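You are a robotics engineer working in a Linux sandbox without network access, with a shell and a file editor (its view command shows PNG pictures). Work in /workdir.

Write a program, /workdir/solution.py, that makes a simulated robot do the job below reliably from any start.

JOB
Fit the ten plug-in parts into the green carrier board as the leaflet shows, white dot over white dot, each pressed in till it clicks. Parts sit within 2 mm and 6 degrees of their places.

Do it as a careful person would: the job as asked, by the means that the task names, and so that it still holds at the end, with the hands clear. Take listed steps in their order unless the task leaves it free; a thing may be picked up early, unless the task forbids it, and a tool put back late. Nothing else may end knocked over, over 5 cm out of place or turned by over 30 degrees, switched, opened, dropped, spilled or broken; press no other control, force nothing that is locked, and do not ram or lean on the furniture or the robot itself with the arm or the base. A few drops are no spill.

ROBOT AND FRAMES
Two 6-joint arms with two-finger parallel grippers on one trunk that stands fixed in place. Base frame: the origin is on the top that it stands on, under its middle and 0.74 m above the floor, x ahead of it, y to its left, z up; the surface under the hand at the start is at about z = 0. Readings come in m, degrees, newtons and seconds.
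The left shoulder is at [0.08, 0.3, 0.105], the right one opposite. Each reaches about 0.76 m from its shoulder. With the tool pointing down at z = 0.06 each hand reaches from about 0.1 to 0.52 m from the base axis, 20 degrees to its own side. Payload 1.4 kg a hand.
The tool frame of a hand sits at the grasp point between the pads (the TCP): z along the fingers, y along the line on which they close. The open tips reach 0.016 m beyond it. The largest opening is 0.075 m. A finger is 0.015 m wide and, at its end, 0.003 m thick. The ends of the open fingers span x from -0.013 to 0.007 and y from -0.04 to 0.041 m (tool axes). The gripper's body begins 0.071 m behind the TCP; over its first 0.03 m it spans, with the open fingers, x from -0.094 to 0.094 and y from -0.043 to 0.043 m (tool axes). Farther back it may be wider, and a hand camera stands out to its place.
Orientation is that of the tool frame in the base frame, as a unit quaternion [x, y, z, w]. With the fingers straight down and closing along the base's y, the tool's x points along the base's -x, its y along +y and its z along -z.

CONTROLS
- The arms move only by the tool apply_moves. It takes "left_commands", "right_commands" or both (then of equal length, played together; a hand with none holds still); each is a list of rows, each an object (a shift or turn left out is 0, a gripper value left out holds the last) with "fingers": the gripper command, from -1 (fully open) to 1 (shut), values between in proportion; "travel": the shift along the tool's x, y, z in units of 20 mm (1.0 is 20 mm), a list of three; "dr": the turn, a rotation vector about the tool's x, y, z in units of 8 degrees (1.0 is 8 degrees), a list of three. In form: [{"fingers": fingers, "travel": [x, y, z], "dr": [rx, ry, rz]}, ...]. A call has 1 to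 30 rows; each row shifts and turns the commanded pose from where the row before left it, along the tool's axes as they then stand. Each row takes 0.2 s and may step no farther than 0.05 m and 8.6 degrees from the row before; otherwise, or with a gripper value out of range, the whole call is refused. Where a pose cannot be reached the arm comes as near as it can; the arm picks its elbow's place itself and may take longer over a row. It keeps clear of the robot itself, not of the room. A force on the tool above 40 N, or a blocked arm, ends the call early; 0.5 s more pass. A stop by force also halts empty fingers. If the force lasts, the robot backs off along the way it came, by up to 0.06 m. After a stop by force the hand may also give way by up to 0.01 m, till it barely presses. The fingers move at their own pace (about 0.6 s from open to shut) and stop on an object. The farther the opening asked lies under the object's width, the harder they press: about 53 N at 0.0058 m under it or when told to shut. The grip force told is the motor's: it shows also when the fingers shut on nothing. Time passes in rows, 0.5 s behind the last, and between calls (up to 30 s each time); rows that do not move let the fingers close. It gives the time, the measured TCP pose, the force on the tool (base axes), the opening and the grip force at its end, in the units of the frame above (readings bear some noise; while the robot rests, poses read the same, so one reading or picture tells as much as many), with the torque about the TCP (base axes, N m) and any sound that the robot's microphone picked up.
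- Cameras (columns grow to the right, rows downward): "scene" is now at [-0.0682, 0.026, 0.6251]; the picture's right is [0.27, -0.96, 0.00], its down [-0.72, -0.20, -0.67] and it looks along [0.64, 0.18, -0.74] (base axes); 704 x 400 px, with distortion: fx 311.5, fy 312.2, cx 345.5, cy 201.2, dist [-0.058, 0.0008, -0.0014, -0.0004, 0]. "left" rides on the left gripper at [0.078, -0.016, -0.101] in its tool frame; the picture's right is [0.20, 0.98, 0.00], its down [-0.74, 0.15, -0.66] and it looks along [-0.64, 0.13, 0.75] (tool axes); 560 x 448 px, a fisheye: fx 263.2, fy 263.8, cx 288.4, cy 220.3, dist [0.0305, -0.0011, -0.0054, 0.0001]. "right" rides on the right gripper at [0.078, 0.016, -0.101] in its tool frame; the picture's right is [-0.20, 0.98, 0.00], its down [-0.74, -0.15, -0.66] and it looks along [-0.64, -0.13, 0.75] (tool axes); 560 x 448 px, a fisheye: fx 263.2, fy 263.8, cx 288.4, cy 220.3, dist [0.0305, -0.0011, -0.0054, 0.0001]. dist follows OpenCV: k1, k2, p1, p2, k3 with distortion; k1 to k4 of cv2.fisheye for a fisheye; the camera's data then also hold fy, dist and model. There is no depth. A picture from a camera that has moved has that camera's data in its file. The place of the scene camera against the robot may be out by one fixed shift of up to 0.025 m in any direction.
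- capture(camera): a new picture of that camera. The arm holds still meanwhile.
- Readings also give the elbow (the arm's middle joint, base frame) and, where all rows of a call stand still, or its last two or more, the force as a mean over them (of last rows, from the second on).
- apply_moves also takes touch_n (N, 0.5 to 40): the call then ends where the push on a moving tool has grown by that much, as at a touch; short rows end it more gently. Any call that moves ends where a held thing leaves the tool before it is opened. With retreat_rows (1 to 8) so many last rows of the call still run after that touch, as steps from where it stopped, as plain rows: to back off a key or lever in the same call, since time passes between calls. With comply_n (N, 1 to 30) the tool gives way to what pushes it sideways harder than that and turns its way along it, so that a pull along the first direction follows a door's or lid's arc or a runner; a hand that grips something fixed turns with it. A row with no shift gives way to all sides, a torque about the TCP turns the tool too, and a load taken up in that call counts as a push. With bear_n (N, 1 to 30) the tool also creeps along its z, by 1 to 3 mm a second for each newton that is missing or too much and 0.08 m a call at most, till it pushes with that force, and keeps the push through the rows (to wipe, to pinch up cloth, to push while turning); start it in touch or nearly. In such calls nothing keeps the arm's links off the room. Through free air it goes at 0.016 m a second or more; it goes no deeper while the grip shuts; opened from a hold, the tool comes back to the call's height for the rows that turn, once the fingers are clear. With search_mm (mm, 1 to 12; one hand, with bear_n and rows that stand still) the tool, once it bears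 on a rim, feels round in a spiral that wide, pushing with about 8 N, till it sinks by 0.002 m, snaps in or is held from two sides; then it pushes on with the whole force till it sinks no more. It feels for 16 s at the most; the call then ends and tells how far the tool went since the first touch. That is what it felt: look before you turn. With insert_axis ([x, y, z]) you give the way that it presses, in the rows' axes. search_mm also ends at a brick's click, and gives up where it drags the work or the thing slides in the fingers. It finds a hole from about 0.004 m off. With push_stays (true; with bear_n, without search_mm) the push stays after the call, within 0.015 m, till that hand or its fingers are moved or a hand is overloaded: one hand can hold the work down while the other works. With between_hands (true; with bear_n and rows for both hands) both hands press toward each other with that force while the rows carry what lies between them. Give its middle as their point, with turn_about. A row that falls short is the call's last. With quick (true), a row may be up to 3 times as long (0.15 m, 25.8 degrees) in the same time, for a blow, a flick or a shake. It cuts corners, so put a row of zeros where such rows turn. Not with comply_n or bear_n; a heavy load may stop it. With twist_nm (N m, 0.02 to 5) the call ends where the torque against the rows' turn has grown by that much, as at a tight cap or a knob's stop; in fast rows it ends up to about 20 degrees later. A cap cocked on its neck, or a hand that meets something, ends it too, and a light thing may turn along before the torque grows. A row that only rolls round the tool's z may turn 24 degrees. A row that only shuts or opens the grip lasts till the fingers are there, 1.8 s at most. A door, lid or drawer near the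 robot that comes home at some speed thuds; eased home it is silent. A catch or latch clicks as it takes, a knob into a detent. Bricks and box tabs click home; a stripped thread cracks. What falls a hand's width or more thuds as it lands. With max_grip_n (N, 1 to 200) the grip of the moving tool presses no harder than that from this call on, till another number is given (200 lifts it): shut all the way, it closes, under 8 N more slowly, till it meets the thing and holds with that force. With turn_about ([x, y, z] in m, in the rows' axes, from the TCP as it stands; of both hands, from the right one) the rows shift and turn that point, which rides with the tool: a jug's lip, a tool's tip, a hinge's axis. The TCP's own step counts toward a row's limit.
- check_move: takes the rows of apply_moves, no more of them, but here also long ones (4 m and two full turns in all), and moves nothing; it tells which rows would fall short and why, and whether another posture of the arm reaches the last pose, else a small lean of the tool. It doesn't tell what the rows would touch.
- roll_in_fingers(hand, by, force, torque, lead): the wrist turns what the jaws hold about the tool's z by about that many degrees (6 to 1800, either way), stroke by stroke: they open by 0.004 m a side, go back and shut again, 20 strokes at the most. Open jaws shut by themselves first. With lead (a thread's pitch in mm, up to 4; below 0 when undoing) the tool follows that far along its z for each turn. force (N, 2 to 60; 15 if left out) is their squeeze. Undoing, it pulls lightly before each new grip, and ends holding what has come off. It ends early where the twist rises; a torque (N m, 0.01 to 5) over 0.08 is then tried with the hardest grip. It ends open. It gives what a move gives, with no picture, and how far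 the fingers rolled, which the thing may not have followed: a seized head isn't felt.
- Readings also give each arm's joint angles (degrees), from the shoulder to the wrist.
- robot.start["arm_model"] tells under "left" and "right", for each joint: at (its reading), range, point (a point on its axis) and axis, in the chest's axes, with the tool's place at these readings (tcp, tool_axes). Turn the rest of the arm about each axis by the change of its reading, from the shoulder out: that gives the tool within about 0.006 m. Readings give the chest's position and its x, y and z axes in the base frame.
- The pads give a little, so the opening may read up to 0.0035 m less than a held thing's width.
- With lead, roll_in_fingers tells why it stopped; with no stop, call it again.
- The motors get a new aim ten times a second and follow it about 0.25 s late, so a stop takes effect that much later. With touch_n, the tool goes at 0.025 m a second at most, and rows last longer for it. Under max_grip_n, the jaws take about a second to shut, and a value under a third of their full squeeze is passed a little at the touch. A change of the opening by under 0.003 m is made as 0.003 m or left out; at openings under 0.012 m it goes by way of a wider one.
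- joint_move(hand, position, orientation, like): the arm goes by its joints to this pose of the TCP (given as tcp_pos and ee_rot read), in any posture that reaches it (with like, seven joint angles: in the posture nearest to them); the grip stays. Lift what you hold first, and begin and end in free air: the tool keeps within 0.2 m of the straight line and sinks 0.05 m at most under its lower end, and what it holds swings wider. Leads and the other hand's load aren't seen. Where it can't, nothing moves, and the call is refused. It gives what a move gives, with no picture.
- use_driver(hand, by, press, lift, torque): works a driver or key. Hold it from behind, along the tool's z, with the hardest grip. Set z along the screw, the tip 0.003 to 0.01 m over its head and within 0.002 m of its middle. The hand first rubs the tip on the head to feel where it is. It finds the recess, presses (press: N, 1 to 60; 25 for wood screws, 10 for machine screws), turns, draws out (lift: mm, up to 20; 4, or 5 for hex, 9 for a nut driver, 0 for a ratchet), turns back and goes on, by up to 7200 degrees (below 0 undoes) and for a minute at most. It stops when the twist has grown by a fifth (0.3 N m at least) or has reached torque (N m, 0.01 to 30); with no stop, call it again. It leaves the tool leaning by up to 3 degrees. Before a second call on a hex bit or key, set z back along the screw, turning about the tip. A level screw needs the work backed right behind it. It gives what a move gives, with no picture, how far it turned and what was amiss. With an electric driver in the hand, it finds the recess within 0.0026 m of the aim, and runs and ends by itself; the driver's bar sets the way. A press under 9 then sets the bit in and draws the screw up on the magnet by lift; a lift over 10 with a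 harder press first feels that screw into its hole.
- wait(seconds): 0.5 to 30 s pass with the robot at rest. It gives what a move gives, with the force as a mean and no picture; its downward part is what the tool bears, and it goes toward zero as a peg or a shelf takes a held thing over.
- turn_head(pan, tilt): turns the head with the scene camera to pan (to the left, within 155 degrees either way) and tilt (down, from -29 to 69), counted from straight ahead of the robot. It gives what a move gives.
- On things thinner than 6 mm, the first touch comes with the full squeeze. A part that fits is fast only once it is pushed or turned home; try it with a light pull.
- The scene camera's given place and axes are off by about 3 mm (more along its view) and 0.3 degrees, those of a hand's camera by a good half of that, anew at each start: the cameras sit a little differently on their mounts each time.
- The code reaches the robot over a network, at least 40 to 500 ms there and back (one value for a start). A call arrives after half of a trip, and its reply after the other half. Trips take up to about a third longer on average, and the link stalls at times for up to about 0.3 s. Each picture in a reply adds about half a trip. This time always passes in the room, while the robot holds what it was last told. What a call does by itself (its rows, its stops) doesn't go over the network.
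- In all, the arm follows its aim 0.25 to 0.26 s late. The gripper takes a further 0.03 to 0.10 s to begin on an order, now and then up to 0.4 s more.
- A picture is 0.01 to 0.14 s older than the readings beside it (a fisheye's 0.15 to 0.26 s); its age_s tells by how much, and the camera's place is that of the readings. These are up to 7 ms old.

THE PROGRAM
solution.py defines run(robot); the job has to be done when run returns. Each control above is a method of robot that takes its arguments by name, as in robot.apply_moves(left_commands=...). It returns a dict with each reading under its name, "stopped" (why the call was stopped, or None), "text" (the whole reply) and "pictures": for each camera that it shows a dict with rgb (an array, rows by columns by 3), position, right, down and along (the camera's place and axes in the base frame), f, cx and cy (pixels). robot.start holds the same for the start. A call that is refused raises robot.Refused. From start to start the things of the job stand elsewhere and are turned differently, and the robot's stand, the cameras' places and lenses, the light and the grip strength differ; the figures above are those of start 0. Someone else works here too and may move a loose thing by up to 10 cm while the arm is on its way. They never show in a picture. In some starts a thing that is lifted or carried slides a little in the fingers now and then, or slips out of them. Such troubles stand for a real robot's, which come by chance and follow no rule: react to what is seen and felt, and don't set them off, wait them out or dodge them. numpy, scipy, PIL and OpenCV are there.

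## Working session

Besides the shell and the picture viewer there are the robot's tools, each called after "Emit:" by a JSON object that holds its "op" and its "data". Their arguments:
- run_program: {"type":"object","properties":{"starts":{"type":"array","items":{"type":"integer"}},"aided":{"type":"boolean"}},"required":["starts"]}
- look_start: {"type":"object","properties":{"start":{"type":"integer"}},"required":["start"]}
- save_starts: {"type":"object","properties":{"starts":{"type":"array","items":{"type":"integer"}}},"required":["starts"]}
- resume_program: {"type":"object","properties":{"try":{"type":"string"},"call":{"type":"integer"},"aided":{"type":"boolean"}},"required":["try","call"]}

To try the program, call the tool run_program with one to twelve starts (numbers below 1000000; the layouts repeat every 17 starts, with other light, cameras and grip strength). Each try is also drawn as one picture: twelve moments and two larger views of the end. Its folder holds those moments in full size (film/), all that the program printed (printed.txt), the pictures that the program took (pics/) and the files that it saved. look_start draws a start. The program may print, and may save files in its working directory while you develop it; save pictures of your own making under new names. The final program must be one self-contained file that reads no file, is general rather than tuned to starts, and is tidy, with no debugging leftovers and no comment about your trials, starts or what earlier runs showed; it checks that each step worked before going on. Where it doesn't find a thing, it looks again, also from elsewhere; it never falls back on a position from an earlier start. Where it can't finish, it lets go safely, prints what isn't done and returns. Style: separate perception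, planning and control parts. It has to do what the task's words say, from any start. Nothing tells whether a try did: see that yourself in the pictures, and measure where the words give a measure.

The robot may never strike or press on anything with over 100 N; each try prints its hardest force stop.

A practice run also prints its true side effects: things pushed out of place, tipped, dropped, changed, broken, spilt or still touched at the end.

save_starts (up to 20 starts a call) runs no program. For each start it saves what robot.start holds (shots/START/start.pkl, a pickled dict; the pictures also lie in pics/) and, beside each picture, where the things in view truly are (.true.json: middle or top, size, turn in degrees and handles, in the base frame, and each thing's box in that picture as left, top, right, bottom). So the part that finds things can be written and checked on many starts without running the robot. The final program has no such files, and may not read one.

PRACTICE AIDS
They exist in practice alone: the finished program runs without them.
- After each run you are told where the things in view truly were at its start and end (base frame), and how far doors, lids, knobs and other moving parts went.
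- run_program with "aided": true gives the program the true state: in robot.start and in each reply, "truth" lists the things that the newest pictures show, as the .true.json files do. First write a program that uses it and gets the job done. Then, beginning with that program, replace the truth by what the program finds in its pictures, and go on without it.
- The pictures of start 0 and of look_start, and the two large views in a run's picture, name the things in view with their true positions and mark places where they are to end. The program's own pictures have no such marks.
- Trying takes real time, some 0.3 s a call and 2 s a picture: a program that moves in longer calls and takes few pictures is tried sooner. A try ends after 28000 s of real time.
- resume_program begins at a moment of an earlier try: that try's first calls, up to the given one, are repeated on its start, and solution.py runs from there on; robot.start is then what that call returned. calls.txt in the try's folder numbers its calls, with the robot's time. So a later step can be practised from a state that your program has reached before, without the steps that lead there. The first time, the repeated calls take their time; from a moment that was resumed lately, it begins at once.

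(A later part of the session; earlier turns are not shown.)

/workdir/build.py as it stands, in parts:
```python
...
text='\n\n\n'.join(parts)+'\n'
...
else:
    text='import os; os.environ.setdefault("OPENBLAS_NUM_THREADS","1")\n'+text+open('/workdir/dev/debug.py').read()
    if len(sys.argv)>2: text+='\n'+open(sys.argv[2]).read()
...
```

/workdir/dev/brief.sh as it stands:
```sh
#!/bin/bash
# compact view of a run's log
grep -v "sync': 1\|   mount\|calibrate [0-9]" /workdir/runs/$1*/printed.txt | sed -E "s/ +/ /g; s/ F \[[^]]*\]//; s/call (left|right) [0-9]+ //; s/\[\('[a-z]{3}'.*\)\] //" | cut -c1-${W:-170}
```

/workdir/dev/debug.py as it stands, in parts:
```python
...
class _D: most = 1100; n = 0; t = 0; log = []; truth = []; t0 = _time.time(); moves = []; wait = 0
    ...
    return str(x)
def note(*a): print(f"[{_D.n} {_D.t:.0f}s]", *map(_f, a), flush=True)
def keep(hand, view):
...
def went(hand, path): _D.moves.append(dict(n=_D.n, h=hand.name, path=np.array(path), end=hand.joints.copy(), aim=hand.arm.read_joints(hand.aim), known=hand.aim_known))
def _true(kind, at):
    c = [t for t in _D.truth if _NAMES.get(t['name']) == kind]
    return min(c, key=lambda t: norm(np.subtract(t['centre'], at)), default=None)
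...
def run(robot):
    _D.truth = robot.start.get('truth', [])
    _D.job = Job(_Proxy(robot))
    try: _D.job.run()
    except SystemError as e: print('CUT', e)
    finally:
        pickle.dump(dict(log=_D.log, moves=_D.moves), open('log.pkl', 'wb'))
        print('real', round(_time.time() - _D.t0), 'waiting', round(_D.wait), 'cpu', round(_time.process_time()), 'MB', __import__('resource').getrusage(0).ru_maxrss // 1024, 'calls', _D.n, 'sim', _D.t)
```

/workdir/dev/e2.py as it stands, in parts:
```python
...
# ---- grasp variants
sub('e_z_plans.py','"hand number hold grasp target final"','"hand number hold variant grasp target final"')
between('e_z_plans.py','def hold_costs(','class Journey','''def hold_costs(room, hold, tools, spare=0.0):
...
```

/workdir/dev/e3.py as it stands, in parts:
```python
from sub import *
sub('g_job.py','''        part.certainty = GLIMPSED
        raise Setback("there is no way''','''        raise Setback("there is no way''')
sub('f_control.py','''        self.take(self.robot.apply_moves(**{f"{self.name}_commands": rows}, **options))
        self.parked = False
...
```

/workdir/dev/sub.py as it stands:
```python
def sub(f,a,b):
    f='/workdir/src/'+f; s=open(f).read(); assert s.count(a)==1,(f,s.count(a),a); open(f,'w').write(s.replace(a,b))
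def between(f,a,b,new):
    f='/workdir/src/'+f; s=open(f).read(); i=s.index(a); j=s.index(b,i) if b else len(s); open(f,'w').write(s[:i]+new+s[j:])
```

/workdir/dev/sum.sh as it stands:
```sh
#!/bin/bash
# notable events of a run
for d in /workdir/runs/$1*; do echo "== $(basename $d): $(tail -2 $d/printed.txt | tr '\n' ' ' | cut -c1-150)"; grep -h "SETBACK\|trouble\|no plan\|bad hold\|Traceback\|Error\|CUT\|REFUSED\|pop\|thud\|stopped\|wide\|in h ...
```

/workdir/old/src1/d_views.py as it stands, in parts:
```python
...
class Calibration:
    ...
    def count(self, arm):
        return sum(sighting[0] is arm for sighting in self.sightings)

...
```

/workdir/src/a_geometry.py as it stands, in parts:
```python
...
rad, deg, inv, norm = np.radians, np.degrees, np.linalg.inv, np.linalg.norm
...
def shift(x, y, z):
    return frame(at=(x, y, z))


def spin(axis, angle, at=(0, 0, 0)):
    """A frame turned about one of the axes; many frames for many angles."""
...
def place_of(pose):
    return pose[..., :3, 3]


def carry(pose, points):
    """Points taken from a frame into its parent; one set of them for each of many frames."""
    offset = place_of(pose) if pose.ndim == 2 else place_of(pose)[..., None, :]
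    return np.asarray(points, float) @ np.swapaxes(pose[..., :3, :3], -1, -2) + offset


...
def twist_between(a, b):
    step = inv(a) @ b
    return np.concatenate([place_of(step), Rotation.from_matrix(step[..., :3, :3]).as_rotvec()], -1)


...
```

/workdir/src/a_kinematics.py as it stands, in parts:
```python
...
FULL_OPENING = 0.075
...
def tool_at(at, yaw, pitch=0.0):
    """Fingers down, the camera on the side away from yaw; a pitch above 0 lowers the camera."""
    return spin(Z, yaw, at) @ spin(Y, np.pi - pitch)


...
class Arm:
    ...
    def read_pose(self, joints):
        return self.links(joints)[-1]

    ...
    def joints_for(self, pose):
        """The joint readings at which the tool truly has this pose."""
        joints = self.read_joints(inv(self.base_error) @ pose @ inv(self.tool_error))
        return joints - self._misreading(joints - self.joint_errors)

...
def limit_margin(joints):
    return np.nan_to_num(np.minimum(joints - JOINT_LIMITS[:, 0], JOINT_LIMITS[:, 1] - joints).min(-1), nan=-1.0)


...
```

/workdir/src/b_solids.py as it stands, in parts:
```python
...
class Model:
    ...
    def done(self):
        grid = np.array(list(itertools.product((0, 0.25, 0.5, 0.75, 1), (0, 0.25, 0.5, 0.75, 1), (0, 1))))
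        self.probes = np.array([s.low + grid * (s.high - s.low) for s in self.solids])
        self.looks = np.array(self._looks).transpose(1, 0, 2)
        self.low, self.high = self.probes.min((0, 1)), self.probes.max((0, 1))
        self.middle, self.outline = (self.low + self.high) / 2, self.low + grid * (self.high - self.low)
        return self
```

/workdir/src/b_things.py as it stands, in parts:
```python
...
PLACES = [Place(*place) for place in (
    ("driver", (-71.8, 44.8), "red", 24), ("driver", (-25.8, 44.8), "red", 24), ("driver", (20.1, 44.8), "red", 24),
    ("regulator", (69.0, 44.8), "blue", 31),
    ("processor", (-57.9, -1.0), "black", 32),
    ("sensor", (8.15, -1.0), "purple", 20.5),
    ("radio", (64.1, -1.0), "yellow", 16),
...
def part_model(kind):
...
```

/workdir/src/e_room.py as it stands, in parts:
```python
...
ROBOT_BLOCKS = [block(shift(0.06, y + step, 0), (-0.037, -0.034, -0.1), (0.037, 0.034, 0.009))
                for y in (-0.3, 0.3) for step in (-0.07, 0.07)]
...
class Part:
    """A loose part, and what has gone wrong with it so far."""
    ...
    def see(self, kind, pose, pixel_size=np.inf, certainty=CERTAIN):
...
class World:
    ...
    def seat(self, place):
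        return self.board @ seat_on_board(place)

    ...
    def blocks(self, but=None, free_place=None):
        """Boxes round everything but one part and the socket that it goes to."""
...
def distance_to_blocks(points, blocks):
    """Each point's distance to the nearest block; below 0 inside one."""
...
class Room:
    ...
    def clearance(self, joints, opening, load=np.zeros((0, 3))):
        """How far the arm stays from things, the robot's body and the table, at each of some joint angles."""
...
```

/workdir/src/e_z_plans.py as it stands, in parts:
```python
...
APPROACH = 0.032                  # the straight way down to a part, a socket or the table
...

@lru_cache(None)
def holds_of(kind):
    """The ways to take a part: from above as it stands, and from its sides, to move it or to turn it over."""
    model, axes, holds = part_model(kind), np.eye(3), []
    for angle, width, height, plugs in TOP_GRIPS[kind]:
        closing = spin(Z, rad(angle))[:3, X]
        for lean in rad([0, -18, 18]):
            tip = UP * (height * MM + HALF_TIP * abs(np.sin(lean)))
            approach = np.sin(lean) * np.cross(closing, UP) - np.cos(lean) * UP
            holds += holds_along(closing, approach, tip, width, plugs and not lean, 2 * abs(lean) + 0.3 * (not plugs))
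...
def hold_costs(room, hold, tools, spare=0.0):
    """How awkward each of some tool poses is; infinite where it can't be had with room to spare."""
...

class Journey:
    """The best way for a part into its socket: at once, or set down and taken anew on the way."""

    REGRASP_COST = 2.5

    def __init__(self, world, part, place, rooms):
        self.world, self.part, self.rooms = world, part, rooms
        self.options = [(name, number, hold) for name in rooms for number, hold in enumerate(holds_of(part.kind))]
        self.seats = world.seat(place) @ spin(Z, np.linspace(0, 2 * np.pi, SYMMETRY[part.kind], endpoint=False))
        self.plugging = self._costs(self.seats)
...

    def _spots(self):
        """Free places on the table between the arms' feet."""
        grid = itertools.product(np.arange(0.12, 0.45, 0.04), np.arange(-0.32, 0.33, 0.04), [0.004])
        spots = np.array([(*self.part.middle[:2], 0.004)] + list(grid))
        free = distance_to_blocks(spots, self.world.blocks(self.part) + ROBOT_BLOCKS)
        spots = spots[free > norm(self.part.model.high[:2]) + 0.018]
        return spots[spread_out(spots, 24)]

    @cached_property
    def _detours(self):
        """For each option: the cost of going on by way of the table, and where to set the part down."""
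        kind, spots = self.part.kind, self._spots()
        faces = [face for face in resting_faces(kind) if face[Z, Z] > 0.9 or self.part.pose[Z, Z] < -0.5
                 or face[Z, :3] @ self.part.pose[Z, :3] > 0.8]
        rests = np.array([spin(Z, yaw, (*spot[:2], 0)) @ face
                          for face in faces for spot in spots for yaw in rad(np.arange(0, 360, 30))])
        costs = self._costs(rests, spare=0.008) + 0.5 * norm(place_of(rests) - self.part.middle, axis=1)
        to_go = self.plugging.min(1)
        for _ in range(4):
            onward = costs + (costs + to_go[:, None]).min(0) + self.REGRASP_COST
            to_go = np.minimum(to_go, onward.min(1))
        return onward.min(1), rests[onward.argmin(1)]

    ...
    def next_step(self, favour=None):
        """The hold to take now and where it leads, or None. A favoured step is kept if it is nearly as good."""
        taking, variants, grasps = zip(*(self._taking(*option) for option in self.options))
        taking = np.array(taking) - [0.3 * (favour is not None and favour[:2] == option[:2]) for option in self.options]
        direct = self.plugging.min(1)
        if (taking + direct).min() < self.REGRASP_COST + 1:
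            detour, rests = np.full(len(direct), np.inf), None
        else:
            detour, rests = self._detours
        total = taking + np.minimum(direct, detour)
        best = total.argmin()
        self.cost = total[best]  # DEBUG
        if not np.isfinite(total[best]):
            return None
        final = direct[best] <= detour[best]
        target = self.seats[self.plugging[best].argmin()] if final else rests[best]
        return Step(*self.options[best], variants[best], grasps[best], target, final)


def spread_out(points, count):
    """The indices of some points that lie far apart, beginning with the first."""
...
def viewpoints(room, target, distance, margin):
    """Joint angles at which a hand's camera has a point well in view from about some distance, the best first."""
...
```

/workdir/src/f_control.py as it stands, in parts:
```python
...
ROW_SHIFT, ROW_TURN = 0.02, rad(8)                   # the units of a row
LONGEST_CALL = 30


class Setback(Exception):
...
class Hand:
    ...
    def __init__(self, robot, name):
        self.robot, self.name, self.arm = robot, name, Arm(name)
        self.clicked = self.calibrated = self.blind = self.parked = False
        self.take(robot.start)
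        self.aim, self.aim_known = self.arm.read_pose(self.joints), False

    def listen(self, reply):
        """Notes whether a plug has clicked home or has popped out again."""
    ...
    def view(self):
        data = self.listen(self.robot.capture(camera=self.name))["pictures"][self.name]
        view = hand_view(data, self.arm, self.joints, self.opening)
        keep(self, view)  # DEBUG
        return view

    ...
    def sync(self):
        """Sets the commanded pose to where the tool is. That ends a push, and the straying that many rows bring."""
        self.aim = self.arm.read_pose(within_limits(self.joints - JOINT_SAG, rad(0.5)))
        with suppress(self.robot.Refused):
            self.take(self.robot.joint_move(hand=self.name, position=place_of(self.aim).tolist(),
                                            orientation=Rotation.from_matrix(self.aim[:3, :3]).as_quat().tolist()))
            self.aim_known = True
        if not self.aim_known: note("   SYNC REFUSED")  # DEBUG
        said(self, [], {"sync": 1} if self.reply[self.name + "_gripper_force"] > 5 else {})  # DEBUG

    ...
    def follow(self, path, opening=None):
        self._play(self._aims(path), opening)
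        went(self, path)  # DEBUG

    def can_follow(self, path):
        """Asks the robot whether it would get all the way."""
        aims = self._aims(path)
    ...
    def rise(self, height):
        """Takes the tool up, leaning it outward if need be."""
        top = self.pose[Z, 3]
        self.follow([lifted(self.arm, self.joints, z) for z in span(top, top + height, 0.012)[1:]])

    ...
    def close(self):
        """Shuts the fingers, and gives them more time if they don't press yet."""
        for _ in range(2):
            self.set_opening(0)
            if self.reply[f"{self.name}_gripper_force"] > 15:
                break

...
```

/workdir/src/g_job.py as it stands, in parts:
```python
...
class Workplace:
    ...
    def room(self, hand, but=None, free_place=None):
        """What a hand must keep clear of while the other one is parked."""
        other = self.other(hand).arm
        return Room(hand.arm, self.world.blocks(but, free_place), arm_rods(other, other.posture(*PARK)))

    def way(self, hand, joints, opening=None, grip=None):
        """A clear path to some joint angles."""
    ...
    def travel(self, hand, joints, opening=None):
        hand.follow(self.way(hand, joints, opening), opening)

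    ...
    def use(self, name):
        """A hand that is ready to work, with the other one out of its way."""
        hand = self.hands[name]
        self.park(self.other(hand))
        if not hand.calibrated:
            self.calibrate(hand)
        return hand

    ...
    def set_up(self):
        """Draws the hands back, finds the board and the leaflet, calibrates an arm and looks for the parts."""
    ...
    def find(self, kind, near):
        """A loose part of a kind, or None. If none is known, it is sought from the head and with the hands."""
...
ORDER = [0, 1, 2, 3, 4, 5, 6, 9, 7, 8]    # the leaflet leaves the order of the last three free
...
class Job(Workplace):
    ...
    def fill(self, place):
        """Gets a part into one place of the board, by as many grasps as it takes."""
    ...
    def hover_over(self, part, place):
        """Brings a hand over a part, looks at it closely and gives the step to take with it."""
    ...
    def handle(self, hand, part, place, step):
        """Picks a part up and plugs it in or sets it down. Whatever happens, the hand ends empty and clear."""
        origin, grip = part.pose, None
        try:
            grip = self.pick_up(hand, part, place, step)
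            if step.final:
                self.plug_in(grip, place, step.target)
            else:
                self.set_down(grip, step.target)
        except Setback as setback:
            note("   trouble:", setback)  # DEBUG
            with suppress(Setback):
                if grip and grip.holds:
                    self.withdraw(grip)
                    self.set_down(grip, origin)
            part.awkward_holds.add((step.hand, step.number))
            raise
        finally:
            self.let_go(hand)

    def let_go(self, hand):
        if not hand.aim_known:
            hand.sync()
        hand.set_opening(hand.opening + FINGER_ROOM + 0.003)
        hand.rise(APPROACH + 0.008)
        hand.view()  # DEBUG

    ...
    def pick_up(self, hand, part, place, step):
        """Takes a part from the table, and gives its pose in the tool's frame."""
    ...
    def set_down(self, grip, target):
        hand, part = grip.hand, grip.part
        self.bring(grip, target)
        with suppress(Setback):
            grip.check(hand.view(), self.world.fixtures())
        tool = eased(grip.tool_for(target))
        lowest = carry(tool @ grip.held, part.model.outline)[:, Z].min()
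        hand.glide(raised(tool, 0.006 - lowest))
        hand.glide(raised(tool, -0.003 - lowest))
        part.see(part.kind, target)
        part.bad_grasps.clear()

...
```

```bash
cd /workdir/dev; python - <<'E'
from sub import *
# A: sync after long ways
sub('f_control.py','''LONGEST_CALL = 30
''','''LONGEST_CALL = 30
TRUSTED_ROWS = 24                                    # over more rows than this, the commanded pose strays
''')
sub('f_control.py','''        self.aim, self.aim_known = self.arm.read_pose(self.joints), False

    def listen''','''        self.aim, self.aim_known, self.rows_played = self.arm.read_pose(self.joints), False, 0

    def listen''')
sub('f_control.py','''        self.parked = False
        trouble =''','''        self.parked, self.rows_played = False, self.rows_played + len(rows)
        trouble =''')
sub('f_control.py','''            self.aim_known = True
''','''            self.aim_known, self.rows_played = True, 0
''')
sub('f_control.py','''        went(self, path)  # DEBUG
''','''        went(self, path)  # DEBUG
        if self.rows_played > TRUSTED_ROWS and len(path) > 6:
            self.sync()
''')
# B, C
between('e_z_plans.py','''    def _spots(self):''','''    @cached_property
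    def _detours''','')
sub('e_z_plans.py','''kind, spots = self.part.kind, self._spots()''','''kind, spots = self.part.kind, free_spots(self.world, self.part)''')
sub('e_z_plans.py','''class Journey:
''','''def free_spots(world, part):
    """Places on the table between the arms' feet that have room for a part."""
    grid = itertools.product(np.arange(0.12, 0.45, 0.04), np.arange(-0.32, 0.33, 0.04), [0.004])
    spots = np.array([(*part.middle[:2], 0.004)] + list(grid))
    free = distance_to_blocks(spots, world.blocks(part) + ROBOT_BLOCKS)
    spots = spots[free > norm(part.model.high[:2]) + 0.018]
    return spots[spread_out(spots, 24)]


def rests_of(faces, spots):
    return np.array([spin(Z, yaw, (*spot[:2], 0)) @ face for face in faces for spot in spots for yaw in rad(np.arange(0, 360, 30))])


def nearest_rest(world, room, part, hold, tool):
    """Where a hand best sets down a part that it holds, without turning it over."""
    pose = tool @ inv(hold.tool)
    rests = rests_of([on_table(part.model, pose)], free_spots(world, part))
    tools = rests @ hold.tool
    effort = norm(twist_between(tool, tools) * (2, 2, 2, 0.3, 0.3, 0.3), axis=1)
    return rests[(hold_costs(room, hold, tools, 0.008) + effort).argmin()]


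class Journey:
''')
sub('e_z_plans.py','''        rests = np.array([spin(Z, yaw, (*spot[:2], 0)) @ face
                          for face in faces for spot in spots for yaw in rad(np.arange(0, 360, 30))])
''','''        rests = rests_of(faces, spots)
''')
sub('e_z_plans.py','''        direct = self.plugging.min(1)
        if (taking''','''        direct = np.where(variants, np.inf, self.plugging.min(1))
        if (taking''')
sub('b_things.py','''@lru_cache(None)
def resting_faces(kind):
    """The poses of a part that stands, lies on a side, stands on an end or is upside down, over the origin."""
    model, faces = part_model(kind), []
    for turn in [np.eye(4), *spin(X, rad([90, -90])), *spin(Y, rad([90, -90])), spin(X, np.pi)]:
        middle, corners = carry(turn, model.middle), carry(turn, model.outline)
        faces.append(shift(-middle[X], -middle[Y], -corners[:, Z].min()) @ turn)
    return faces
''','''def on_table(model, pose):
    """A part that is turned like this, with its middle over the origin and its lowest point on the table."""
    return shift(*-carry(pose, model.middle)[:2], -carry(pose, model.points)[:, Z].min()) @ pose


@lru_cache(None)
def resting_faces(kind):
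    """The poses of a part that stands, lies on a side, stands on an end or is upside down."""
    return [on_table(part_model(kind), turn) for turn in [np.eye(4), *spin(X, rad([90, -90])), *spin(Y, rad([90, -90])), spin(X, np.pi)]]
''')
sub('b_solids.py','''        self.looks = np.array''','''        self.points = self.probes.reshape(-1, 3)
        self.looks = np.array''')
sub('g_job.py','''        origin, grip = part.pose, None
''','''        grip = None
''')
sub('g_job.py','''                    self.set_down(grip, origin)
''','''                    hold = step.hold._replace(tool=inv(grip.held))
                    self.set_down(grip, nearest_rest(self.world, self.room(hand, part), part, hold, hand.pose))
''')
sub('g_job.py','''carry(tool @ grip.held, part.model.outline)[:, Z].min()''','''carry(tool @ grip.held, part.model.points)[:, Z].min()''')
E
cat > x_drops.py <<'E'
def _drops(self):
    seed = int(abs(self.robot.start['left_tcp_pos'][0]) * 1e4 + abs(self.robot.start['right_tcp_pos'][2]) * 1e4 * 7)
    rng = np.random.default_rng(seed)
    self.set_up()
    k = int(rng.choice([0, 3, 4, 5, 5, 6, 7]))
    for place in ORDER[:k]: self.fill(place)
    rest = list(rng.permutation(ORDER[k:])); thirds = list(rng.permutation([-0.07, 0, 0.07]))
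    def views(point, ds, tag, kind):
        for d in ds:
            options = [(cost + norm(h.arm.foot - point) + rng.uniform(0, 0.3), name, j) for name, h in self.hands.items() if h.calibrated
                       for j, cost in zip(*(b[:8] for b in viewpoints(self.room(h), point, d, 0.02)))]
            for _, name, j in sorted(options, key=lambda o: o[0]):
                try: self.travel(self.use(name), j, FULL_OPENING)
                except Setback: continue
                self.hands[name].view(); _D.log[-1].update(tag=tag, kind=kind, dist=d, aimed=point); break
    for i, place in enumerate(rest[:6]):
        try:
            part = self.find(PLACES[place].kind, place_of(self.world.seat(place)))
            step = self.hover_over(part, place); hand = self.hands[step.hand]
            grip = self.pick_up(hand, part, place, step); hand.rise(APPROACH)
            on_board = i < 3
            if on_board:
                at = carry(self.world.board, (thirds[i] + rng.uniform(-0.025, 0.025), rng.uniform(-0.08, 0.07), 0.045))
                tool = shift(*at - carry(grip.pose, part.model.middle)) @ hand.pose
                qs = hand.arm.joints_for(np.array([tool_at(place_of(tool), y, 0) for y in rng.uniform(-3.14, 3.14, 30)]))
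                ok = np.flatnonzero(limit_margin(qs) > rad(3)); q = qs[ok[0]]
            else:
                qs = hand.arm.joints_for(np.array([tool_at((*place_of(hand.pose)[:2], 0.075), y, rad(rng.choice([-60, -45, 60, 70]))) for y in rng.uniform(-3.14, 3.14, 60)]))
                qs = qs[limit_margin(qs) > rad(3)]; c = self.room(hand, part).clearance(qs, 0.04)
                q = qs[np.flatnonzero((c.things > 0.02) & (c.robot > 0.03) & (c.table > 0.02))[0]]
            path = self.way(hand, q, grip=grip)
            if len(path) > 3: hand.follow(path[:-2])
            hand.follow(path[-2:], min(hand.opening + 0.03, 0.075))
            hand.view(); _D.log[-1].update(tag='after', kind=part.kind)
            t = _true(part.kind, place_of(hand.pose)); note('DROPPED', part.kind, 'board' * on_board, t and (t['centre'], t['tilt']))
            self.world.loose.remove(part); hand.rise(0.04)
            at = np.array(t['centre']) if t else place_of(hand.pose) * (1, 1, 0)
            if on_board: views(place_of(self.world.board), [0.22], 'board', part.kind)
            views(at, [0.17, 0.13], 'near' if on_board else 'table', part.kind)
            ghost = Part().see('processor', shift(*at[:2], 0) if not on_board else shift(*at[:2], 0.03)); ghost.setbacks = 99; ghost.kind = 'ghost'
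        except (Setback, IndexError, AttributeError) as e:
            note('FAILED', repr(e))
            for h in self.hands.values():
                if not h.parked: self.let_go(h)
Job.run = _drops
E
cd ..; python - <<'E'
s=open('/workdir/dev/debug.py').read()
s=s.replace('''def note(*a): print(f"[{_D.n} {_D.t:.0f}s]", *map(_f, a), flush=True)''','''_LOG = open('log.txt', 'w')
def note(*a): print(f"[{_D.n} {_D.t:.0f}s]", *map(_f, a), file=_LOG, flush=True)''')
s=s.replace('''        print('real', round''','''        _LOG.close(); text = open('log.txt').read()
        print({k: text.count(k) for k in ('SETBACK', 'left the tool', ' miss ', '40 N', 'DROPPED', 'FAILED') if k in text})
        print('real', round''')
open('/workdir/dev/debug.py','w').write(s)
E
sed -i 's#/printed.txt | sed#/log.txt | sed#' dev/brief.sh; sed -i 's#" $d/printed.txt | sed#" $d/log.txt | sed#; s#tail -2 $d#tail -3 $d#' dev/sum.sh; grep -n printed dev/*.py dev/*.sh; python build.py dev dev/x_drops.py
```

```text
dev/k5.py:4:txt=open(glob.glob(f'/workdir/runs/{run}*/printed.txt')[0]).read()
dev/k7.py:9:    for l in open(glob.glob(f'/workdir/runs/{run}*/printed.txt')[0]):
dev/k8.py:40:    txt=open(glob.glob(f'/workdir/runs/{run}*/printed.txt')[0]).read(); ns={int(n) for n in re.findall(r"\[(\d+) \d+s\] calibrate 0",txt)}
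dev/land.py:4:  for f in sorted(glob.glob(f'/workdir/runs/{run}*/printed.txt')):
dev/sum.sh:3:for d in /workdir/runs/$1*; do echo "== $(basename $d): $(tail -3 $d/printed.txt | tr '\n' ' ' | cut -c1-150)"; grep -h "SETBACK\|trouble\|no plan\|bad hold\|Traceback\|Error\|CUT\|REFUSED\|pop\|thud\|stopped\|wide\|in hand: none\|out of reach" $d/log.txt | sed -E "s/ +/ /g; s/ F \[[^]]*\]//" | cut -c1-${W:-150} | head -${N:-12}; done
2314 lines
```

```bash
cd /workdir; sed -i 's#/printed.txt#/log.txt#' dev/land.py
```

```text
(no output)
```

Emit:
{"op": "run_program", "data": {"starts": [6,9,10,11,12,14,15,16], "aided": true}}

```text
start 6: the program ran to its end; ended at 902 s after 456 calls; force stops 0; side effects: none; picture: runs/028_start6/film.png
truly, at the start (base frame, m): motor driver module middle [0.129, -0.169, 0.011], turned -113.0 degrees; motor driver module middle [0.385, 0.164, 0.011], turned -126.0 degrees; motor driver module middle [0.198, -0.15, 0.011], turned -30.0 degrees; regulator module middle [0.125, 0.209, 0.01], turned 67.0 degrees; processor module middle [0.171, -0.015, 0.007], turned -165.0 degrees; motion sensor module middle [0.264, 0.21, 0.009], turned 171.0 degrees; radio module middle [0.477, -0.104, 0.01], turned 108.0 degrees; power relay middle [0.236, -0.28, 0.009], turned 17.0 degrees; fuse cartridge middle [0.143, 0.124, 0.005], turned 72.0 degrees; round buzzer middle [0.221, -0.22, 0.009], turned 50.0 degrees; leaflet middle [0.617, -0.009, 0.133], turned -90.0 degrees
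truly, at the end (base frame, m): motor driver module middle [0.361, -0.03, 0.028], turned -90.0 degrees; motor driver module middle [0.361, 0.062, 0.028], turned -90.0 degrees; motor driver module middle [0.361, 0.016, 0.028], turned -90.0 degrees; regulator module middle [0.361, -0.079, 0.028], turned -90.0 degrees; processor module middle [0.315, 0.048, 0.025], turned -90.0 degrees; motion sensor module middle [0.315, -0.018, 0.027], turned -90.0 degrees; radio module middle [0.468, -0.076, 0.01], turned -63.0 degrees; power relay middle [0.209, -0.046, 0.009], turned -94.0 degrees; fuse cartridge middle [0.176, -0.011, 0.005], turned 88.0 degrees; round buzzer middle [0.194, -0.104, 0.009], turned 54.0 degrees; leaflet middle [0.617, -0.009, 0.133], turned -90.0 degrees
{' miss ': 6, 'DROPPED': 4}
real 396 waiting 303 cpu 59 MB 307 calls 456 sim 901.5

start 9: the program ran to its end; ended at 676 s after 346 calls; force stops 0; side effects: none; picture: runs/028_start9/film.png
truly, at the start (base frame, m): motor driver module middle [0.221, -0.091, 0.011], turned -28.0 degrees; motor driver module middle [0.359, 0.269, 0.011], turned 36.0 degrees; motor driver module middle [0.387, -0.085, 0.011], turned 87.0 degrees; regulator module middle [0.446, 0.12, 0.01], turned 133.0 degrees; processor module middle [0.172, 0.069, 0.007], turned -127.0 degrees; motion sensor module middle [0.438, 0.254, 0.009], turned -14.0 degrees; radio module middle [0.198, -0.161, 0.01], turned 27.0 degrees; power relay middle [0.283, -0.137, 0.009], turned -93.0 degrees; fuse cartridge middle [0.451, 0.196, 0.005], turned 95.0 degrees; round buzzer middle [0.389, -0.151, 0.009], turned 37.0 degrees; leaflet middle [0.611, 0.09, 0.133], turned -90.0 degrees
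truly, at the end (base frame, m): motor driver module middle [0.361, 0.07, 0.028], turned -90.0 degrees; motor driver module middle [0.361, 0.162, 0.028], turned -90.0 degrees; motor driver module middle [0.361, 0.116, 0.028], turned -90.0 degrees; regulator module middle [0.446, 0.12, 0.01], turned 133.0 degrees; processor module middle [0.283, 0.07, 0.028], turned -151.0 degrees; motion sensor module middle [0.417, 0.22, 0.009], turned 34.0 degrees; radio module middle [0.17, -0.187, 0.008], turned -111.0 degrees; power relay middle [0.391, -0.105, 0.009], turned 88.0 degrees; fuse cartridge middle [0.44, 0.222, 0.01], turned -63.0 degrees; round buzzer middle [0.39, -0.151, 0.009], turned 36.0 degrees
{' miss ': 2, '40 N': 1, 'DROPPED': 5, 'FAILED': 1}
real 290 waiting 220 cpu 41 MB 298 calls 346 sim 675.4

start 10: the program ran to its end; ended at 934 s after 433 calls; force stops 0; side effects: none; picture: runs/028_start10/film.png
truly, at the start (base frame, m): motor driver module middle [0.181, 0.077, 0.011], turned -55.0 degrees; motor driver module middle [0.303, 0.172, 0.011], turned -66.0 degrees; motor driver module middle [0.45, -0.176, 0.011], turned 142.0 degrees; regulator module middle [0.37, 0.18, 0.01], turned -175.0 degrees; processor module middle [0.299, -0.372, 0.007], turned -59.0 degrees; motion sensor module middle [0.438, -0.031, 0.009], turned -177.0 degrees; radio module middle [0.297, -0.206, 0.01], turned -143.0 degrees; power relay middle [0.379, -0.225, 0.009], turned -36.0 degrees; fuse cartridge middle [0.076, 0.141, 0.005], turned 16.0 degrees; round buzzer middle [0.096, -0.025, 0.009], turned -5.0 degrees; leaflet middle [0.608, 0.029, 0.133], turned -91.0 degrees
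truly, at the end (base frame, m): motor driver module middle [0.361, 0.016, 0.028], turned -90.0 degrees; motor driver module middle [0.361, 0.062, 0.028], turned -90.0 degrees; motor driver module middle [0.361, -0.03, 0.028], turned -90.0 degrees; regulator module middle [0.361, -0.079, 0.028], turned -90.0 degrees; processor module middle [0.315, 0.048, 0.025], turned -90.0 degrees; motion sensor module middle [0.435, -0.032, 0.009], turned -176.0 degrees; radio module middle [0.302, -0.069, 0.026], turned -51.0 degrees; power relay middle [0.375, -0.226, 0.013], turned 42.0 degrees; fuse cartridge middle [0.044, 0.155, 0.005], turned 155.0 degrees; round buzzer middle [0.157, -0.182, 0.009], turned -161.0 degrees; leaflet middle [0.608, 0.029, 0.133], turned -91.0 degrees
{' miss ': 2, 'DROPPED': 4, 'FAILED': 1}
real 386 waiting 301 cpu 52 MB 305 calls 433 sim 933.2

start 11: the program ran to its end; ended at 945 s after 506 calls; force stops 0; side effects: none; picture: runs/028_start11/film.png
truly, at the start (base frame, m): motor driver module middle [0.16, 0.248, 0.011], turned 167.0 degrees; motor driver module middle [0.359, -0.07, 0.011], turned 149.0 degrees; regulator module middle [0.106, 0.19, 0.01], turned -162.0 degrees; processor module middle [0.274, -0.131, 0.007], turned 21.0 degrees; motion sensor module middle [0.258, 0.297, 0.009], turned -131.0 degrees; radio module middle [0.135, -0.16, 0.01], turned 26.0 degrees; power relay middle [0.368, 0.274, 0.009], turned -78.0 degrees; fuse cartridge middle [0.4, 0.342, 0.005], turned -34.0 degrees; round buzzer middle [0.353, -0.167, 0.009], turned -136.0 degrees; leaflet middle [0.529, 0.057, 0.133], turned -95.0 degrees
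truly, at the end (base frame, m): motor driver module middle [0.311, 0.162, 0.028], turned -90.0 degrees; motor driver module middle [0.311, 0.07, 0.028], turned -90.0 degrees; motor driver module middle [0.311, 0.116, 0.028], turned -90.0 degrees; regulator module middle [0.106, 0.19, 0.01], turned -162.0 degrees; processor module middle [0.265, 0.148, 0.025], turned -90.0 degrees; motion sensor module middle [0.265, 0.082, 0.027], turned -90.0 degrees; radio module middle [0.106, 0.145, 0.008], turned -78.0 degrees; power relay middle [0.279, -0.086, 0.012], turned -117.0 degrees; fuse cartridge middle [0.408, 0.329, 0.005], turned -141.0 degrees; round buzzer middle [0.247, 0.066, 0.027], turned -125.0 degrees; leaflet middle [0.529, 0.057, 0.133], turned -95.0 degrees
{'SETBACK': 12, ' miss ': 3, '40 N': 1, 'DROPPED': 4}
real 448 waiting 322 cpu 93 MB 294 calls 506 sim 944.9

start 12: the program ran to its end; ended at 428 s after 196 calls; force stops 0; side effects: none; picture: runs/028_start12/film.png
truly, at the start (base frame, m): motor driver module middle [0.165, -0.133, 0.011], turned 42.0 degrees; motor driver module middle [0.459, -0.119, 0.011], turned 161.0 degrees; motor driver module middle [0.169, -0.016, 0.011], turned -81.0 degrees; regulator module middle [0.45, 0.242, 0.01], turned -129.0 degrees; processor module middle [0.295, -0.361, 0.007], turned 6.0 degrees; motion sensor module middle [0.105, 0.034, 0.009], turned -28.0 degrees; radio module middle [0.188, 0.078, 0.01], turned 115.0 degrees; power relay middle [0.148, -0.225, 0.009], turned -34.0 degrees; fuse cartridge middle [0.325, 0.093, 0.005], turned -115.0 degrees; round buzzer middle [0.299, -0.245, 0.009], turned 61.0 degrees; leaflet middle [0.596, -0.039, 0.133], turned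 -88.0 degrees
truly, at the end (base frame, m): motor driver module middle [0.165, -0.133, 0.011], turned 42.0 degrees; motor driver module middle [0.204, -0.017, 0.011], turned 128.0 degrees; regulator module middle [0.463, 0.215, 0.01], turned 102.0 degrees; motion sensor module middle [0.336, -0.032, 0.027], turned 58.0 degrees; power relay middle [0.148, -0.225, 0.009], turned -34.0 degrees; fuse cartridge middle [0.347, 0.089, 0.005], turned -102.0 degrees; leaflet middle [0.596, -0.039, 0.133], turned -88.0 degrees
{'DROPPED': 6}
real 205 waiting 142 cpu 39 MB 306 calls 196 sim 428.0

start 14: the program ran to its end; ended at 914 s after 514 calls; force stops 0; side effects: none; picture: runs/028_start14/film.png
truly, at the start (base frame, m): motor driver module middle [0.479, 0.135, 0.011], turned -23.0 degrees; motor driver module middle [0.365, 0.292, 0.011], turned -27.0 degrees; motor driver module middle [0.243, -0.244, 0.011], turned 74.0 degrees; regulator module middle [0.47, 0.209, 0.01], turned -19.0 degrees; processor module middle [0.408, -0.13, 0.007], turned 40.0 degrees; motion sensor module middle [0.431, 0.059, 0.009], turned 155.0 degrees; radio module middle [0.298, -0.109, 0.01], turned 99.0 degrees; power relay middle [0.167, 0.016, 0.009], turned -125.0 degrees; fuse cartridge middle [0.264, 0.314, 0.005], turned -133.0 degrees; round buzzer middle [0.391, -0.192, 0.009], turned 137.0 degrees; leaflet middle [0.617, 0.062, 0.133], turned -89.0 degrees
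truly, at the end (base frame, m): motor driver module middle [0.361, 0.162, 0.028], turned -90.0 degrees; motor driver module middle [0.361, 0.116, 0.028], turned -90.0 degrees; motor driver module middle [0.361, 0.07, 0.028], turned -90.0 degrees; regulator module middle [0.361, 0.021, 0.028], turned -90.0 degrees; processor module middle [0.273, 0.027, 0.025], turned -7.0 degrees; motion sensor module middle [0.293, 0.134, 0.027], turned -2.0 degrees; radio module middle [0.304, -0.118, 0.01], turned -36.0 degrees; power relay middle [0.164, 0.084, 0.009], turned -121.0 degrees; fuse cartridge middle [0.342, 0.111, 0.029], turned -175.0 degrees; round buzzer middle [0.398, -0.183, 0.009], turned -52.0 degrees; leaflet middle [0.617, 0.062, 0.133], turned -89.0 degrees
{'SETBACK': 1, ' miss ': 9, 'DROPPED': 5, 'FAILED': 1}
real 401 waiting 325 cpu 49 MB 295 calls 514 sim 913.1

start 15: the program ran to its end; ended at 881 s after 460 calls; force stops 0; side effects: none; picture: runs/028_start15/film.png
truly, at the start (base frame, m): motor driver module middle [0.373, 0.151, 0.011], turned -126.0 degrees; motor driver module middle [0.178, 0.192, 0.011], turned 121.0 degrees; motor driver module middle [0.418, -0.226, 0.011], turned 111.0 degrees; regulator module middle [0.34, 0.315, 0.01], turned -137.0 degrees; processor module middle [0.222, -0.142, 0.007], turned 84.0 degrees; motion sensor module middle [0.475, 0.013, 0.009], turned -29.0 degrees; radio module middle [0.174, 0.014, 0.01], turned -78.0 degrees; power relay middle [0.443, -0.114, 0.009], turned -23.0 degrees; fuse cartridge middle [0.462, 0.232, 0.005], turned -24.0 degrees; round buzzer middle [0.194, -0.053, 0.009], turned 62.0 degrees; leaflet middle [0.611, -0.01, 0.133], turned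 -90.0 degrees
truly, at the end (base frame, m): motor driver module middle [0.361, 0.062, 0.028], turned -90.0 degrees; motor driver module middle [0.361, -0.03, 0.028], turned -90.0 degrees; motor driver module middle [0.361, 0.016, 0.028], turned -90.0 degrees; regulator module middle [0.361, -0.079, 0.028], turned -90.0 degrees; processor module middle [0.315, 0.048, 0.025], turned -90.0 degrees; motion sensor module middle [0.315, -0.018, 0.027], turned -90.0 degrees; radio module middle [0.171, 0.013, 0.01], turned -73.0 degrees; power relay middle [0.2, 0.026, 0.009], turned -14.0 degrees; fuse cartridge middle [0.471, 0.247, 0.005], turned -29.0 degrees; round buzzer middle [0.146, -0.021, 0.009], turned -86.0 degrees; leaflet middle [0.611, -0.01, 0.133], turned -90.0 degrees
{' miss ': 1, 'DROPPED': 3, 'FAILED': 1}
real 388 waiting 293 cpu 63 MB 292 calls 460 sim 881.1

start 16: the program ran to its end; ended at 1033 s after 482 calls; force stops 0; side effects: none; picture: runs/028_start16/film.png
truly, at the start (base frame, m): motor driver module middle [0.438, 0.311, 0.011], turned 48.0 degrees; motor driver module middle [0.465, 0.243, 0.011], turned 140.0 degrees; motor driver module middle [0.244, -0.13, 0.011], turned -21.0 degrees; regulator module middle [0.323, 0.415, 0.01], turned -80.0 degrees; processor module middle [0.253, -0.243, 0.007], turned -153.0 degrees; motion sensor module middle [0.198, 0.221, 0.009], turned -74.0 degrees; radio module middle [0.449, -0.121, 0.01], turned -90.0 degrees; power relay middle [0.157, 0.027, 0.009], turned 102.0 degrees; fuse cartridge middle [0.423, -0.003, 0.005], turned 111.0 degrees; round buzzer middle [0.37, -0.074, 0.009], turned 125.0 degrees; leaflet middle [0.611, 0.09, 0.133], turned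 -90.0 degrees
truly, at the end (base frame, m): motor driver module middle [0.361, 0.116, 0.028], turned -90.0 degrees; motor driver module middle [0.361, 0.162, 0.028], turned -90.0 degrees; motor driver module middle [0.361, 0.07, 0.028], turned -90.0 degrees; regulator module middle [0.361, 0.021, 0.028], turned -90.0 degrees; processor module middle [0.315, 0.148, 0.025], turned -90.0 degrees; motion sensor module middle [0.315, 0.082, 0.027], turned -90.0 degrees; radio module middle [0.315, 0.026, 0.028], turned -90.0 degrees; power relay middle [0.336, 0.161, 0.032], turned 0.0 degrees; fuse cartridge middle [0.289, 0.064, 0.023], turned -149.0 degrees; round buzzer middle [0.333, 0.109, 0.027], turned -88.0 degrees; leaflet middle [0.611, 0.09, 0.133], turned -90.0 degrees
{'SETBACK': 1, ' miss ': 3, 'DROPPED': 3}
real 431 waiting 345 cpu 51 MB 292 calls 482 sim 1032.1
```

```bash
cd /workdir; grep -h "DROPPED\|FAILED" runs/028*/log.txt | cut -c1-110; W=140 N=8 dev/sum.sh 028_start11;  W=140 N=8 dev/sum.sh 028_start14; W=140 N=8 dev/sum.sh 028_start16;  W=200 dev/brief.sh 028_start11 | grep -B6 -m2 SETBACK
```

```text
[307 612s] DROPPED radio board ([0.302, -0.069, 0.026], 148)
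[349 730s] DROPPED buzzer board ([0.157, -0.182, 0.009], 0)
[375 796s] FAILED IndexError('index 0 is out of bounds for axis 0 with size 0')
[395 835s] DROPPED fuse  ([0.044, 0.155, 0.005], 90)
[425 912s] DROPPED relay  ([0.375, -0.226, 0.013], 0)
[408 714s] DROPPED radio board ([0.106, 0.145, 0.008], 126)
[434 768s] DROPPED buzzer board ([0.247, 0.066, 0.027], 90)
[461 827s] DROPPED relay board ([0.279, -0.086, 0.012], 90)
[497 920s] DROPPED fuse  ([0.408, 0.329, 0.005], 90)
[41 95s] DROPPED sensor board ([0.336, -0.032, 0.027], 0)
[64 135s] DROPPED radio board ([0.384, -0.138, 0.024], 30)
[90 182s] DROPPED driver board ([0.344, -0.098, 0.029], 112)
[137 307s] DROPPED regulator  ([0.463, 0.215, 0.01], 0)
[162 351s] DROPPED fuse  ([0.347, 0.089, 0.005], 90)
[187 404s] DROPPED driver  ([0.204, -0.017, 0.011], 180)
[389 654s] DROPPED fuse board ([0.342, 0.111, 0.029], 90)
[416 704s] DROPPED processor board ([0.273, 0.027, 0.025], 0)
[444 764s] DROPPED sensor board ([0.293, 0.134, 0.027], 127)
[457 789s] FAILED Setback("the part isn't where it was seen")
[483 842s] DROPPED buzzer  ([0.398, -0.183, 0.009], 90)
[508 902s] DROPPED radio  ([0.304, -0.118, 0.01], 0)
[382 695s] DROPPED relay board ([0.2, 0.026, 0.009], 90)
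[414 775s] DROPPED buzzer board ([0.146, -0.021, 0.009], 90)
[430 816s] FAILED Setback("the part isn't where it was seen")
[452 860s] DROPPED fuse  ([0.471, 0.247, 0.005], 90)
[400 806s] DROPPED relay board ([0.336, 0.161, 0.032], 90)
[435 901s] DROPPED buzzer board ([0.333, 0.109, 0.027], 90)
[473 1011s] DROPPED fuse board ([0.289, 0.064, 0.023], 90)
[353 644s] DROPPED relay board ([0.209, -0.046, 0.009], 90)
[384 720s] DROPPED buzzer board ([0.195, -0.102, 0.009], 90)
[412 789s] DROPPED fuse board ([0.176, -0.011, 0.005], 90)
[449 888s] DROPPED radio  ([0.468, -0.076, 0.01], 0)
[203 358s] DROPPED processor board ([0.283, 0.07, 0.028], 7)
[232 424s] FAILED IndexError('index 0 is out of bounds for axis 0 with size 0')
[250 457s] DROPPED relay board ([0.391, -0.105, 0.009], 90)
[287 549s] DROPPED sensor  ([0.417, 0.22, 0.009], 127)
[310 596s] DROPPED fuse  ([0.44, 0.222, 0.01], 180)
[336 650s] DROPPED radio  ([0.17, -0.187, 0.008], 126)
== 028_start11: {'SETBACK': 12, ' miss ': 3, '40 N': 1, 'DROPPED': 4} real 448 waiting 322 cpu 93 MB 294 calls 506 sim 944.9 
[27 75s] bad hold the arm can't get down to the part
[28 75s] bad hold the arm can't get down to the part
[187 351s] bad hold the arm can't get down to the part
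[188 351s] bad hold the arm can't get down to the part
[189 351s] bad hold the arm can't get down to the part
[190 351s] bad hold the arm can't get down to the part
[195 363s] bad hold the arm can't get down to the part
[238 421s] bad hold the arm can't get down to the part
== 028_start14: {'SETBACK': 1, ' miss ': 9, 'DROPPED': 5, 'FAILED': 1} real 401 waiting 325 cpu 49 MB 295 calls 514 sim 913.1 
[147 246s] trouble: the part doesn't go in
[156 258s] SETBACK the part doesn't go in
== 028_start16: {'SETBACK': 1, ' miss ': 3, 'DROPPED': 3} real 431 waiting 345 cpu 51 MB 292 calls 482 sim 1032.1 
[81 180s] SETBACK the part isn't where it was seen
[261 467s] check: left hand would fall short: row 25, 26, 27, 28 (row 25: the arm would meet the robot's body; short by 0.005 m and 3.0 degrees; another posture of the arm reaches the last pose)
[261 467s] bad hold the arm can't get down to the part
[261 467s] plan right 18.2 w 34.00 pitch 49 cant -6 [120. -80. 0.] y-150.0 up [0. 0. 1.]
[262 467s] check: right hand would fall short: row 25, 26, 27, 28 (row 25: the arm would meet the robot's body; short by 0.016 m and 0.0 degrees; no clear posture reaches the last pose from here; it d
[262 467s] bad hold the arm can't get down to the part
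[262 467s] no plan
[262 467s] SETBACK there is no way to take the part
--
[274 494s] check: right hand would fall short: row 25, 26, 27, 28 (row 25: the arm would meet the robot's body; short by 0.013 m and 0.0 degrees; no clear posture reaches the last pose from here; it d
[274 494s] bad hold the arm can't get down to the part
[274 494s] plan left 35.1 w 34.00 pitch -36 cant 7 [320. 320. 0.] y30.0 up [0. 0. 1.]
[275 494s] check: left hand would fall short: row 24, 25, 26, 27, 28 (row 24: the arm would meet the robot's body; short by 0.008 m and 4.0 degrees; another posture of the arm reaches the last pose)
[275 494s] bad hold the arm can't get down to the part
[275 494s] no plan
[275 494s] SETBACK there is no way to take the part
```

```bash
cd /workdir; W=230 dev/brief.sh 028_start11 | awk -F'[][ ]' '$2>=186 && $2<=262' | grep -v "bad hold" | sed -E 's/hand would fall short//; s/the arm would meet the robot.s body/BODY/; s/no clear posture reaches.*/none/; s/another posture.*/other/' | head -90 | cut -c1-130
```

```text
[186 351s] seen exactly regulator 0.67 [107. 191.7 -0. ] y-161.4 whole | vs truth [ 1. 2. -0.] yaw 1 tilt 0/0
[186 351s] seen driver 0.73 [154. 356.3 -0. ] y135.0 whole | vs truth [-0. 1. -1.] yaw 4 tilt 0/0
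[186 351s] seen processor 0.82 [ 262.9 -115.8 0. ] y180.0 | vs truth [-11. 15. 0.] yaw 159 tilt 0/0
[186 351s] ===== 2 driver [154. 356.3 10.4]
[186 351s] plan left 6.0 w 15.00 pitch 0 cant 0 final
[187 351s] check: left : row 22, 23, 24, 25, 26, 27, 28 (row 22: BODY; short by 0.006 m and 0.0 degrees; none
[187 351s] plan left 7.0 w 15.00 pitch 0 cant 0 [320. 320. 0.] y90.0 up [0. 0. 1.]
[188 351s] check: left : row 23, 24, 25, 26, 27, 28 (row 23: BODY; short by 0.011 m and 0.0 degrees; none
[188 351s] plan left 11.0 w 15.00 pitch -18 cant 0 [320. 320. 0.] y-90.0 up [0. 0. 1.]
[189 351s] check: left : row 26, 27 (row 26: BODY; short by 0.024 m and 0.0 degrees; none
[189 351s] plan left 7.2 w 15.00 pitch 0 cant -13 [320. 320. 0.] y90.0 up [0. 0. 1.]
[190 351s] check: left : row 27, 28 (row 27: BODY; short by 0.005 m and 0.0 degrees; none
[190 351s] plan left 2.0 w 15.20 pitch -18 cant 0 [320. 320. 0.] y180.0 up [0. 0. 1.]
[194 363s] seen exactly driver 0.80 [153.8 356.4 -0. ] y130.7 whole | vs truth [-0. 1. -1.] yaw -0 tilt 0/0
[194 363s] plan left 10.0 w 15.00 pitch 18 cant 0 [320. 320. 0.] y0.0 up [0. 0. 1.]
[195 363s] check: left : row 26, 27 (row 26: BODY; short by 0.011 m and 0.0 degrees; none
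[195 363s] plan left 6.1 w 15.00 pitch 0 cant 13 [320. 320. 0.] y0.0 up [0. 0. 1.]
[198 370s] seen exactly driver 0.83 [153.1 356.6 0. ] y130.8 whole | vs truth [-1. 2. -1.] yaw -0 tilt 0/0
[198 370s] plan left 6.1 w 15.00 pitch 0 cant 13 [320. 320. 0.] y0.0 up [0. 0. 1.]
[202 374s] grasped w 14.00 N 51.40 off [-0. 0. 0. 0.22 -0. -0. ]
[204 376s] in hand p 0.67 [-0.3 -0.7 -0.1] | vs truth [-1. 1. -1.] yaw -0 tilt 12/6
[207 384s] in hand same (0.92, 0, 0) | vs truth [ 1. 1. -2.] yaw 0 tilt 0/6
[212 390s] ===== 2 driver [320. 320. 10.4]
[212 390s] plan left 6.0 w 15.00 pitch 0 cant 0 final
[215 391s] seen exactly driver 0.87 [319. 320.7 -0. ] y0.5 whole | vs truth [-0. 1. -1.] yaw 0 tilt 0/0
[215 391s] plan left 6.0 w 15.00 pitch 0 cant 0 final
[219 396s] grasped w 13.90 N 52.00 off [ 0.1 -0.5 -0.7 0. -0.2 0.1]
[221 397s] in hand p 0.78 [-0.2 0.2 -0.2] | vs truth [-1. 1. 0.] yaw -0 tilt 0/1
[227 410s] socket b 0.85 [-0.1 0. 0.2] same (0.91, 0, 0) OFF [1.3, 0.1, 18.8, -0.2, 0.1, -0.2]
[230 414s] LANDED aimed [0. 0.] by readings [ 0.3 0.2 4. -0.6 0.9 -0.2] 2 [-0.6, 0.5, -1] [-0.2, 0.2, -1]
[231 416s] {'bear_n': 12} [310.5 70. 47.2] w 13.90 heard: snap
[232 416s] socket b 0.83 [ 0.5 0.2 -0.4] same (0.81, 0, 0) OFF [0.2, 0.1, -0.2, -0.7, 1.0, -0.1]
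[234 418s] socket b 0.83 [-0.3 -0.8 0.4] same (0.82, 0, 0) OFF [0.2, 0.1, -0.2, -0.7, 1.0, -0.1]
[237 421s] ===== 3 regulator [107. 191.7 9.9]
[237 421s] plan left 5.0 w 34.00 pitch -18 cant 0 [320. 320. 0.] y30.0 up [0. 0. 1.]
[238 421s] check: left : row 20, 21, 22 (row 20: BODY; short by 0.011 m and 0.0 degrees; none
[238 421s] plan right 4.0 w 34.00 pitch 18 cant 0 [160. -80. 0.] y-150.0 up [0. 0. 1.]
[242 433s] check: right : row 24, 25, 26, 27, 28 (row 24: BODY; short by 0.004 m and 0.0 degrees; none
[242 433s] plan right 18.0 w 34.00 pitch 49 cant 0 [120. -80. 0.] y-150.0 up [0. 0. 1.]
[248 449s] seen exactly regulator 0.66 [104.8 193.9 0. ] y-161.7 | vs truth [-1. 4. -0.] yaw 0 tilt 0/0
[248 449s] plan right 18.0 w 34.00 pitch 48 cant 0 [120. -80. 0.] y-150.0 up [0. 0. 1.]
[249 449s] check: right : row 2, 3, 4 (row 2: BODY; short by 0.006 m and 0.0 degrees; other
[249 449s] plan right 34.0 w 34.00 pitch 39 cant 0 [120. -80. 0.] y-150.0 up [0. 0. 1.]
[250 449s] check: right : row 9, 10, 11 (row 9: BODY; short by 0.011 m and 0.0 degrees; none
[250 449s] plan left 5.2 w 34.00 pitch -18 cant -8 [320. 320. 0.] y30.0 up [0. 0. 1.]
[255 467s] check: left : row 25, 26, 27, 28 (row 25: BODY; short by 0.011 m and 1.0 degrees; none
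[255 467s] plan left 10.2 w 22.00 pitch 18 cant -12 [320. 320. 0.] y30.0 up [0. 0. 1.]
[256 467s] check: left : row 24, 25, 26, 27, 28 (row 24: BODY; short by 0.006 m and 3.0 degrees; none
[256 467s] plan left 11.1 w 22.00 pitch -18 cant 12 [320. 320. 0.] y-60.0 up [0. 0. 1.]
[257 467s] check: left : row 25, 26 (row 25: BODY; short by 0.009 m and 1.0 degrees; other
[257 467s] plan right 18.1 w 34.00 pitch 49 cant 6 [120. -80. 0.] y-150.0 up [0. 0. 1.]
[258 467s] check: right : row 26, 27 (row 26: BODY; short by 0.024 m and 0.0 degrees; other
[258 467s] plan right 34.1 w 34.00 pitch 39 cant 7 [120. -80. 0.] y-150.0 up [0. 0. 1.]
[259 467s] check: right : row 25, 26, 27, 28 (row 25: BODY; short by 0.005 m and 0.0 degrees; none
[259 467s] plan right 10.2 w 22.00 pitch 18 cant -12 [160. -80. 0.] y30.0 up [0. 0. 1.]
[260 467s] check: right : row 25, 26, 27, 28 (row 25: BODY; short by 0.019 m and 1.0 degrees; none
[260 467s] plan left 35.0 w 34.00 pitch -36 cant 0 [320. 320. 0.] y30.0 up [0. 0. 1.]
[261 467s] check: left : row 25, 26, 27, 28 (row 25: BODY; short by 0.005 m and 3.0 degrees; other
[261 467s] plan right 18.2 w 34.00 pitch 49 cant -6 [120. -80. 0.] y-150.0 up [0. 0. 1.]
[262 467s] check: right : row 25, 26, 27, 28 (row 25: BODY; short by 0.016 m and 0.0 degrees; none
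[262 467s] no plan
[262 467s] SETBACK there is no way to take the part
[262 467s] ===== 3 regulator [104.8 193.9 10. ]
[262 467s] no plan
```

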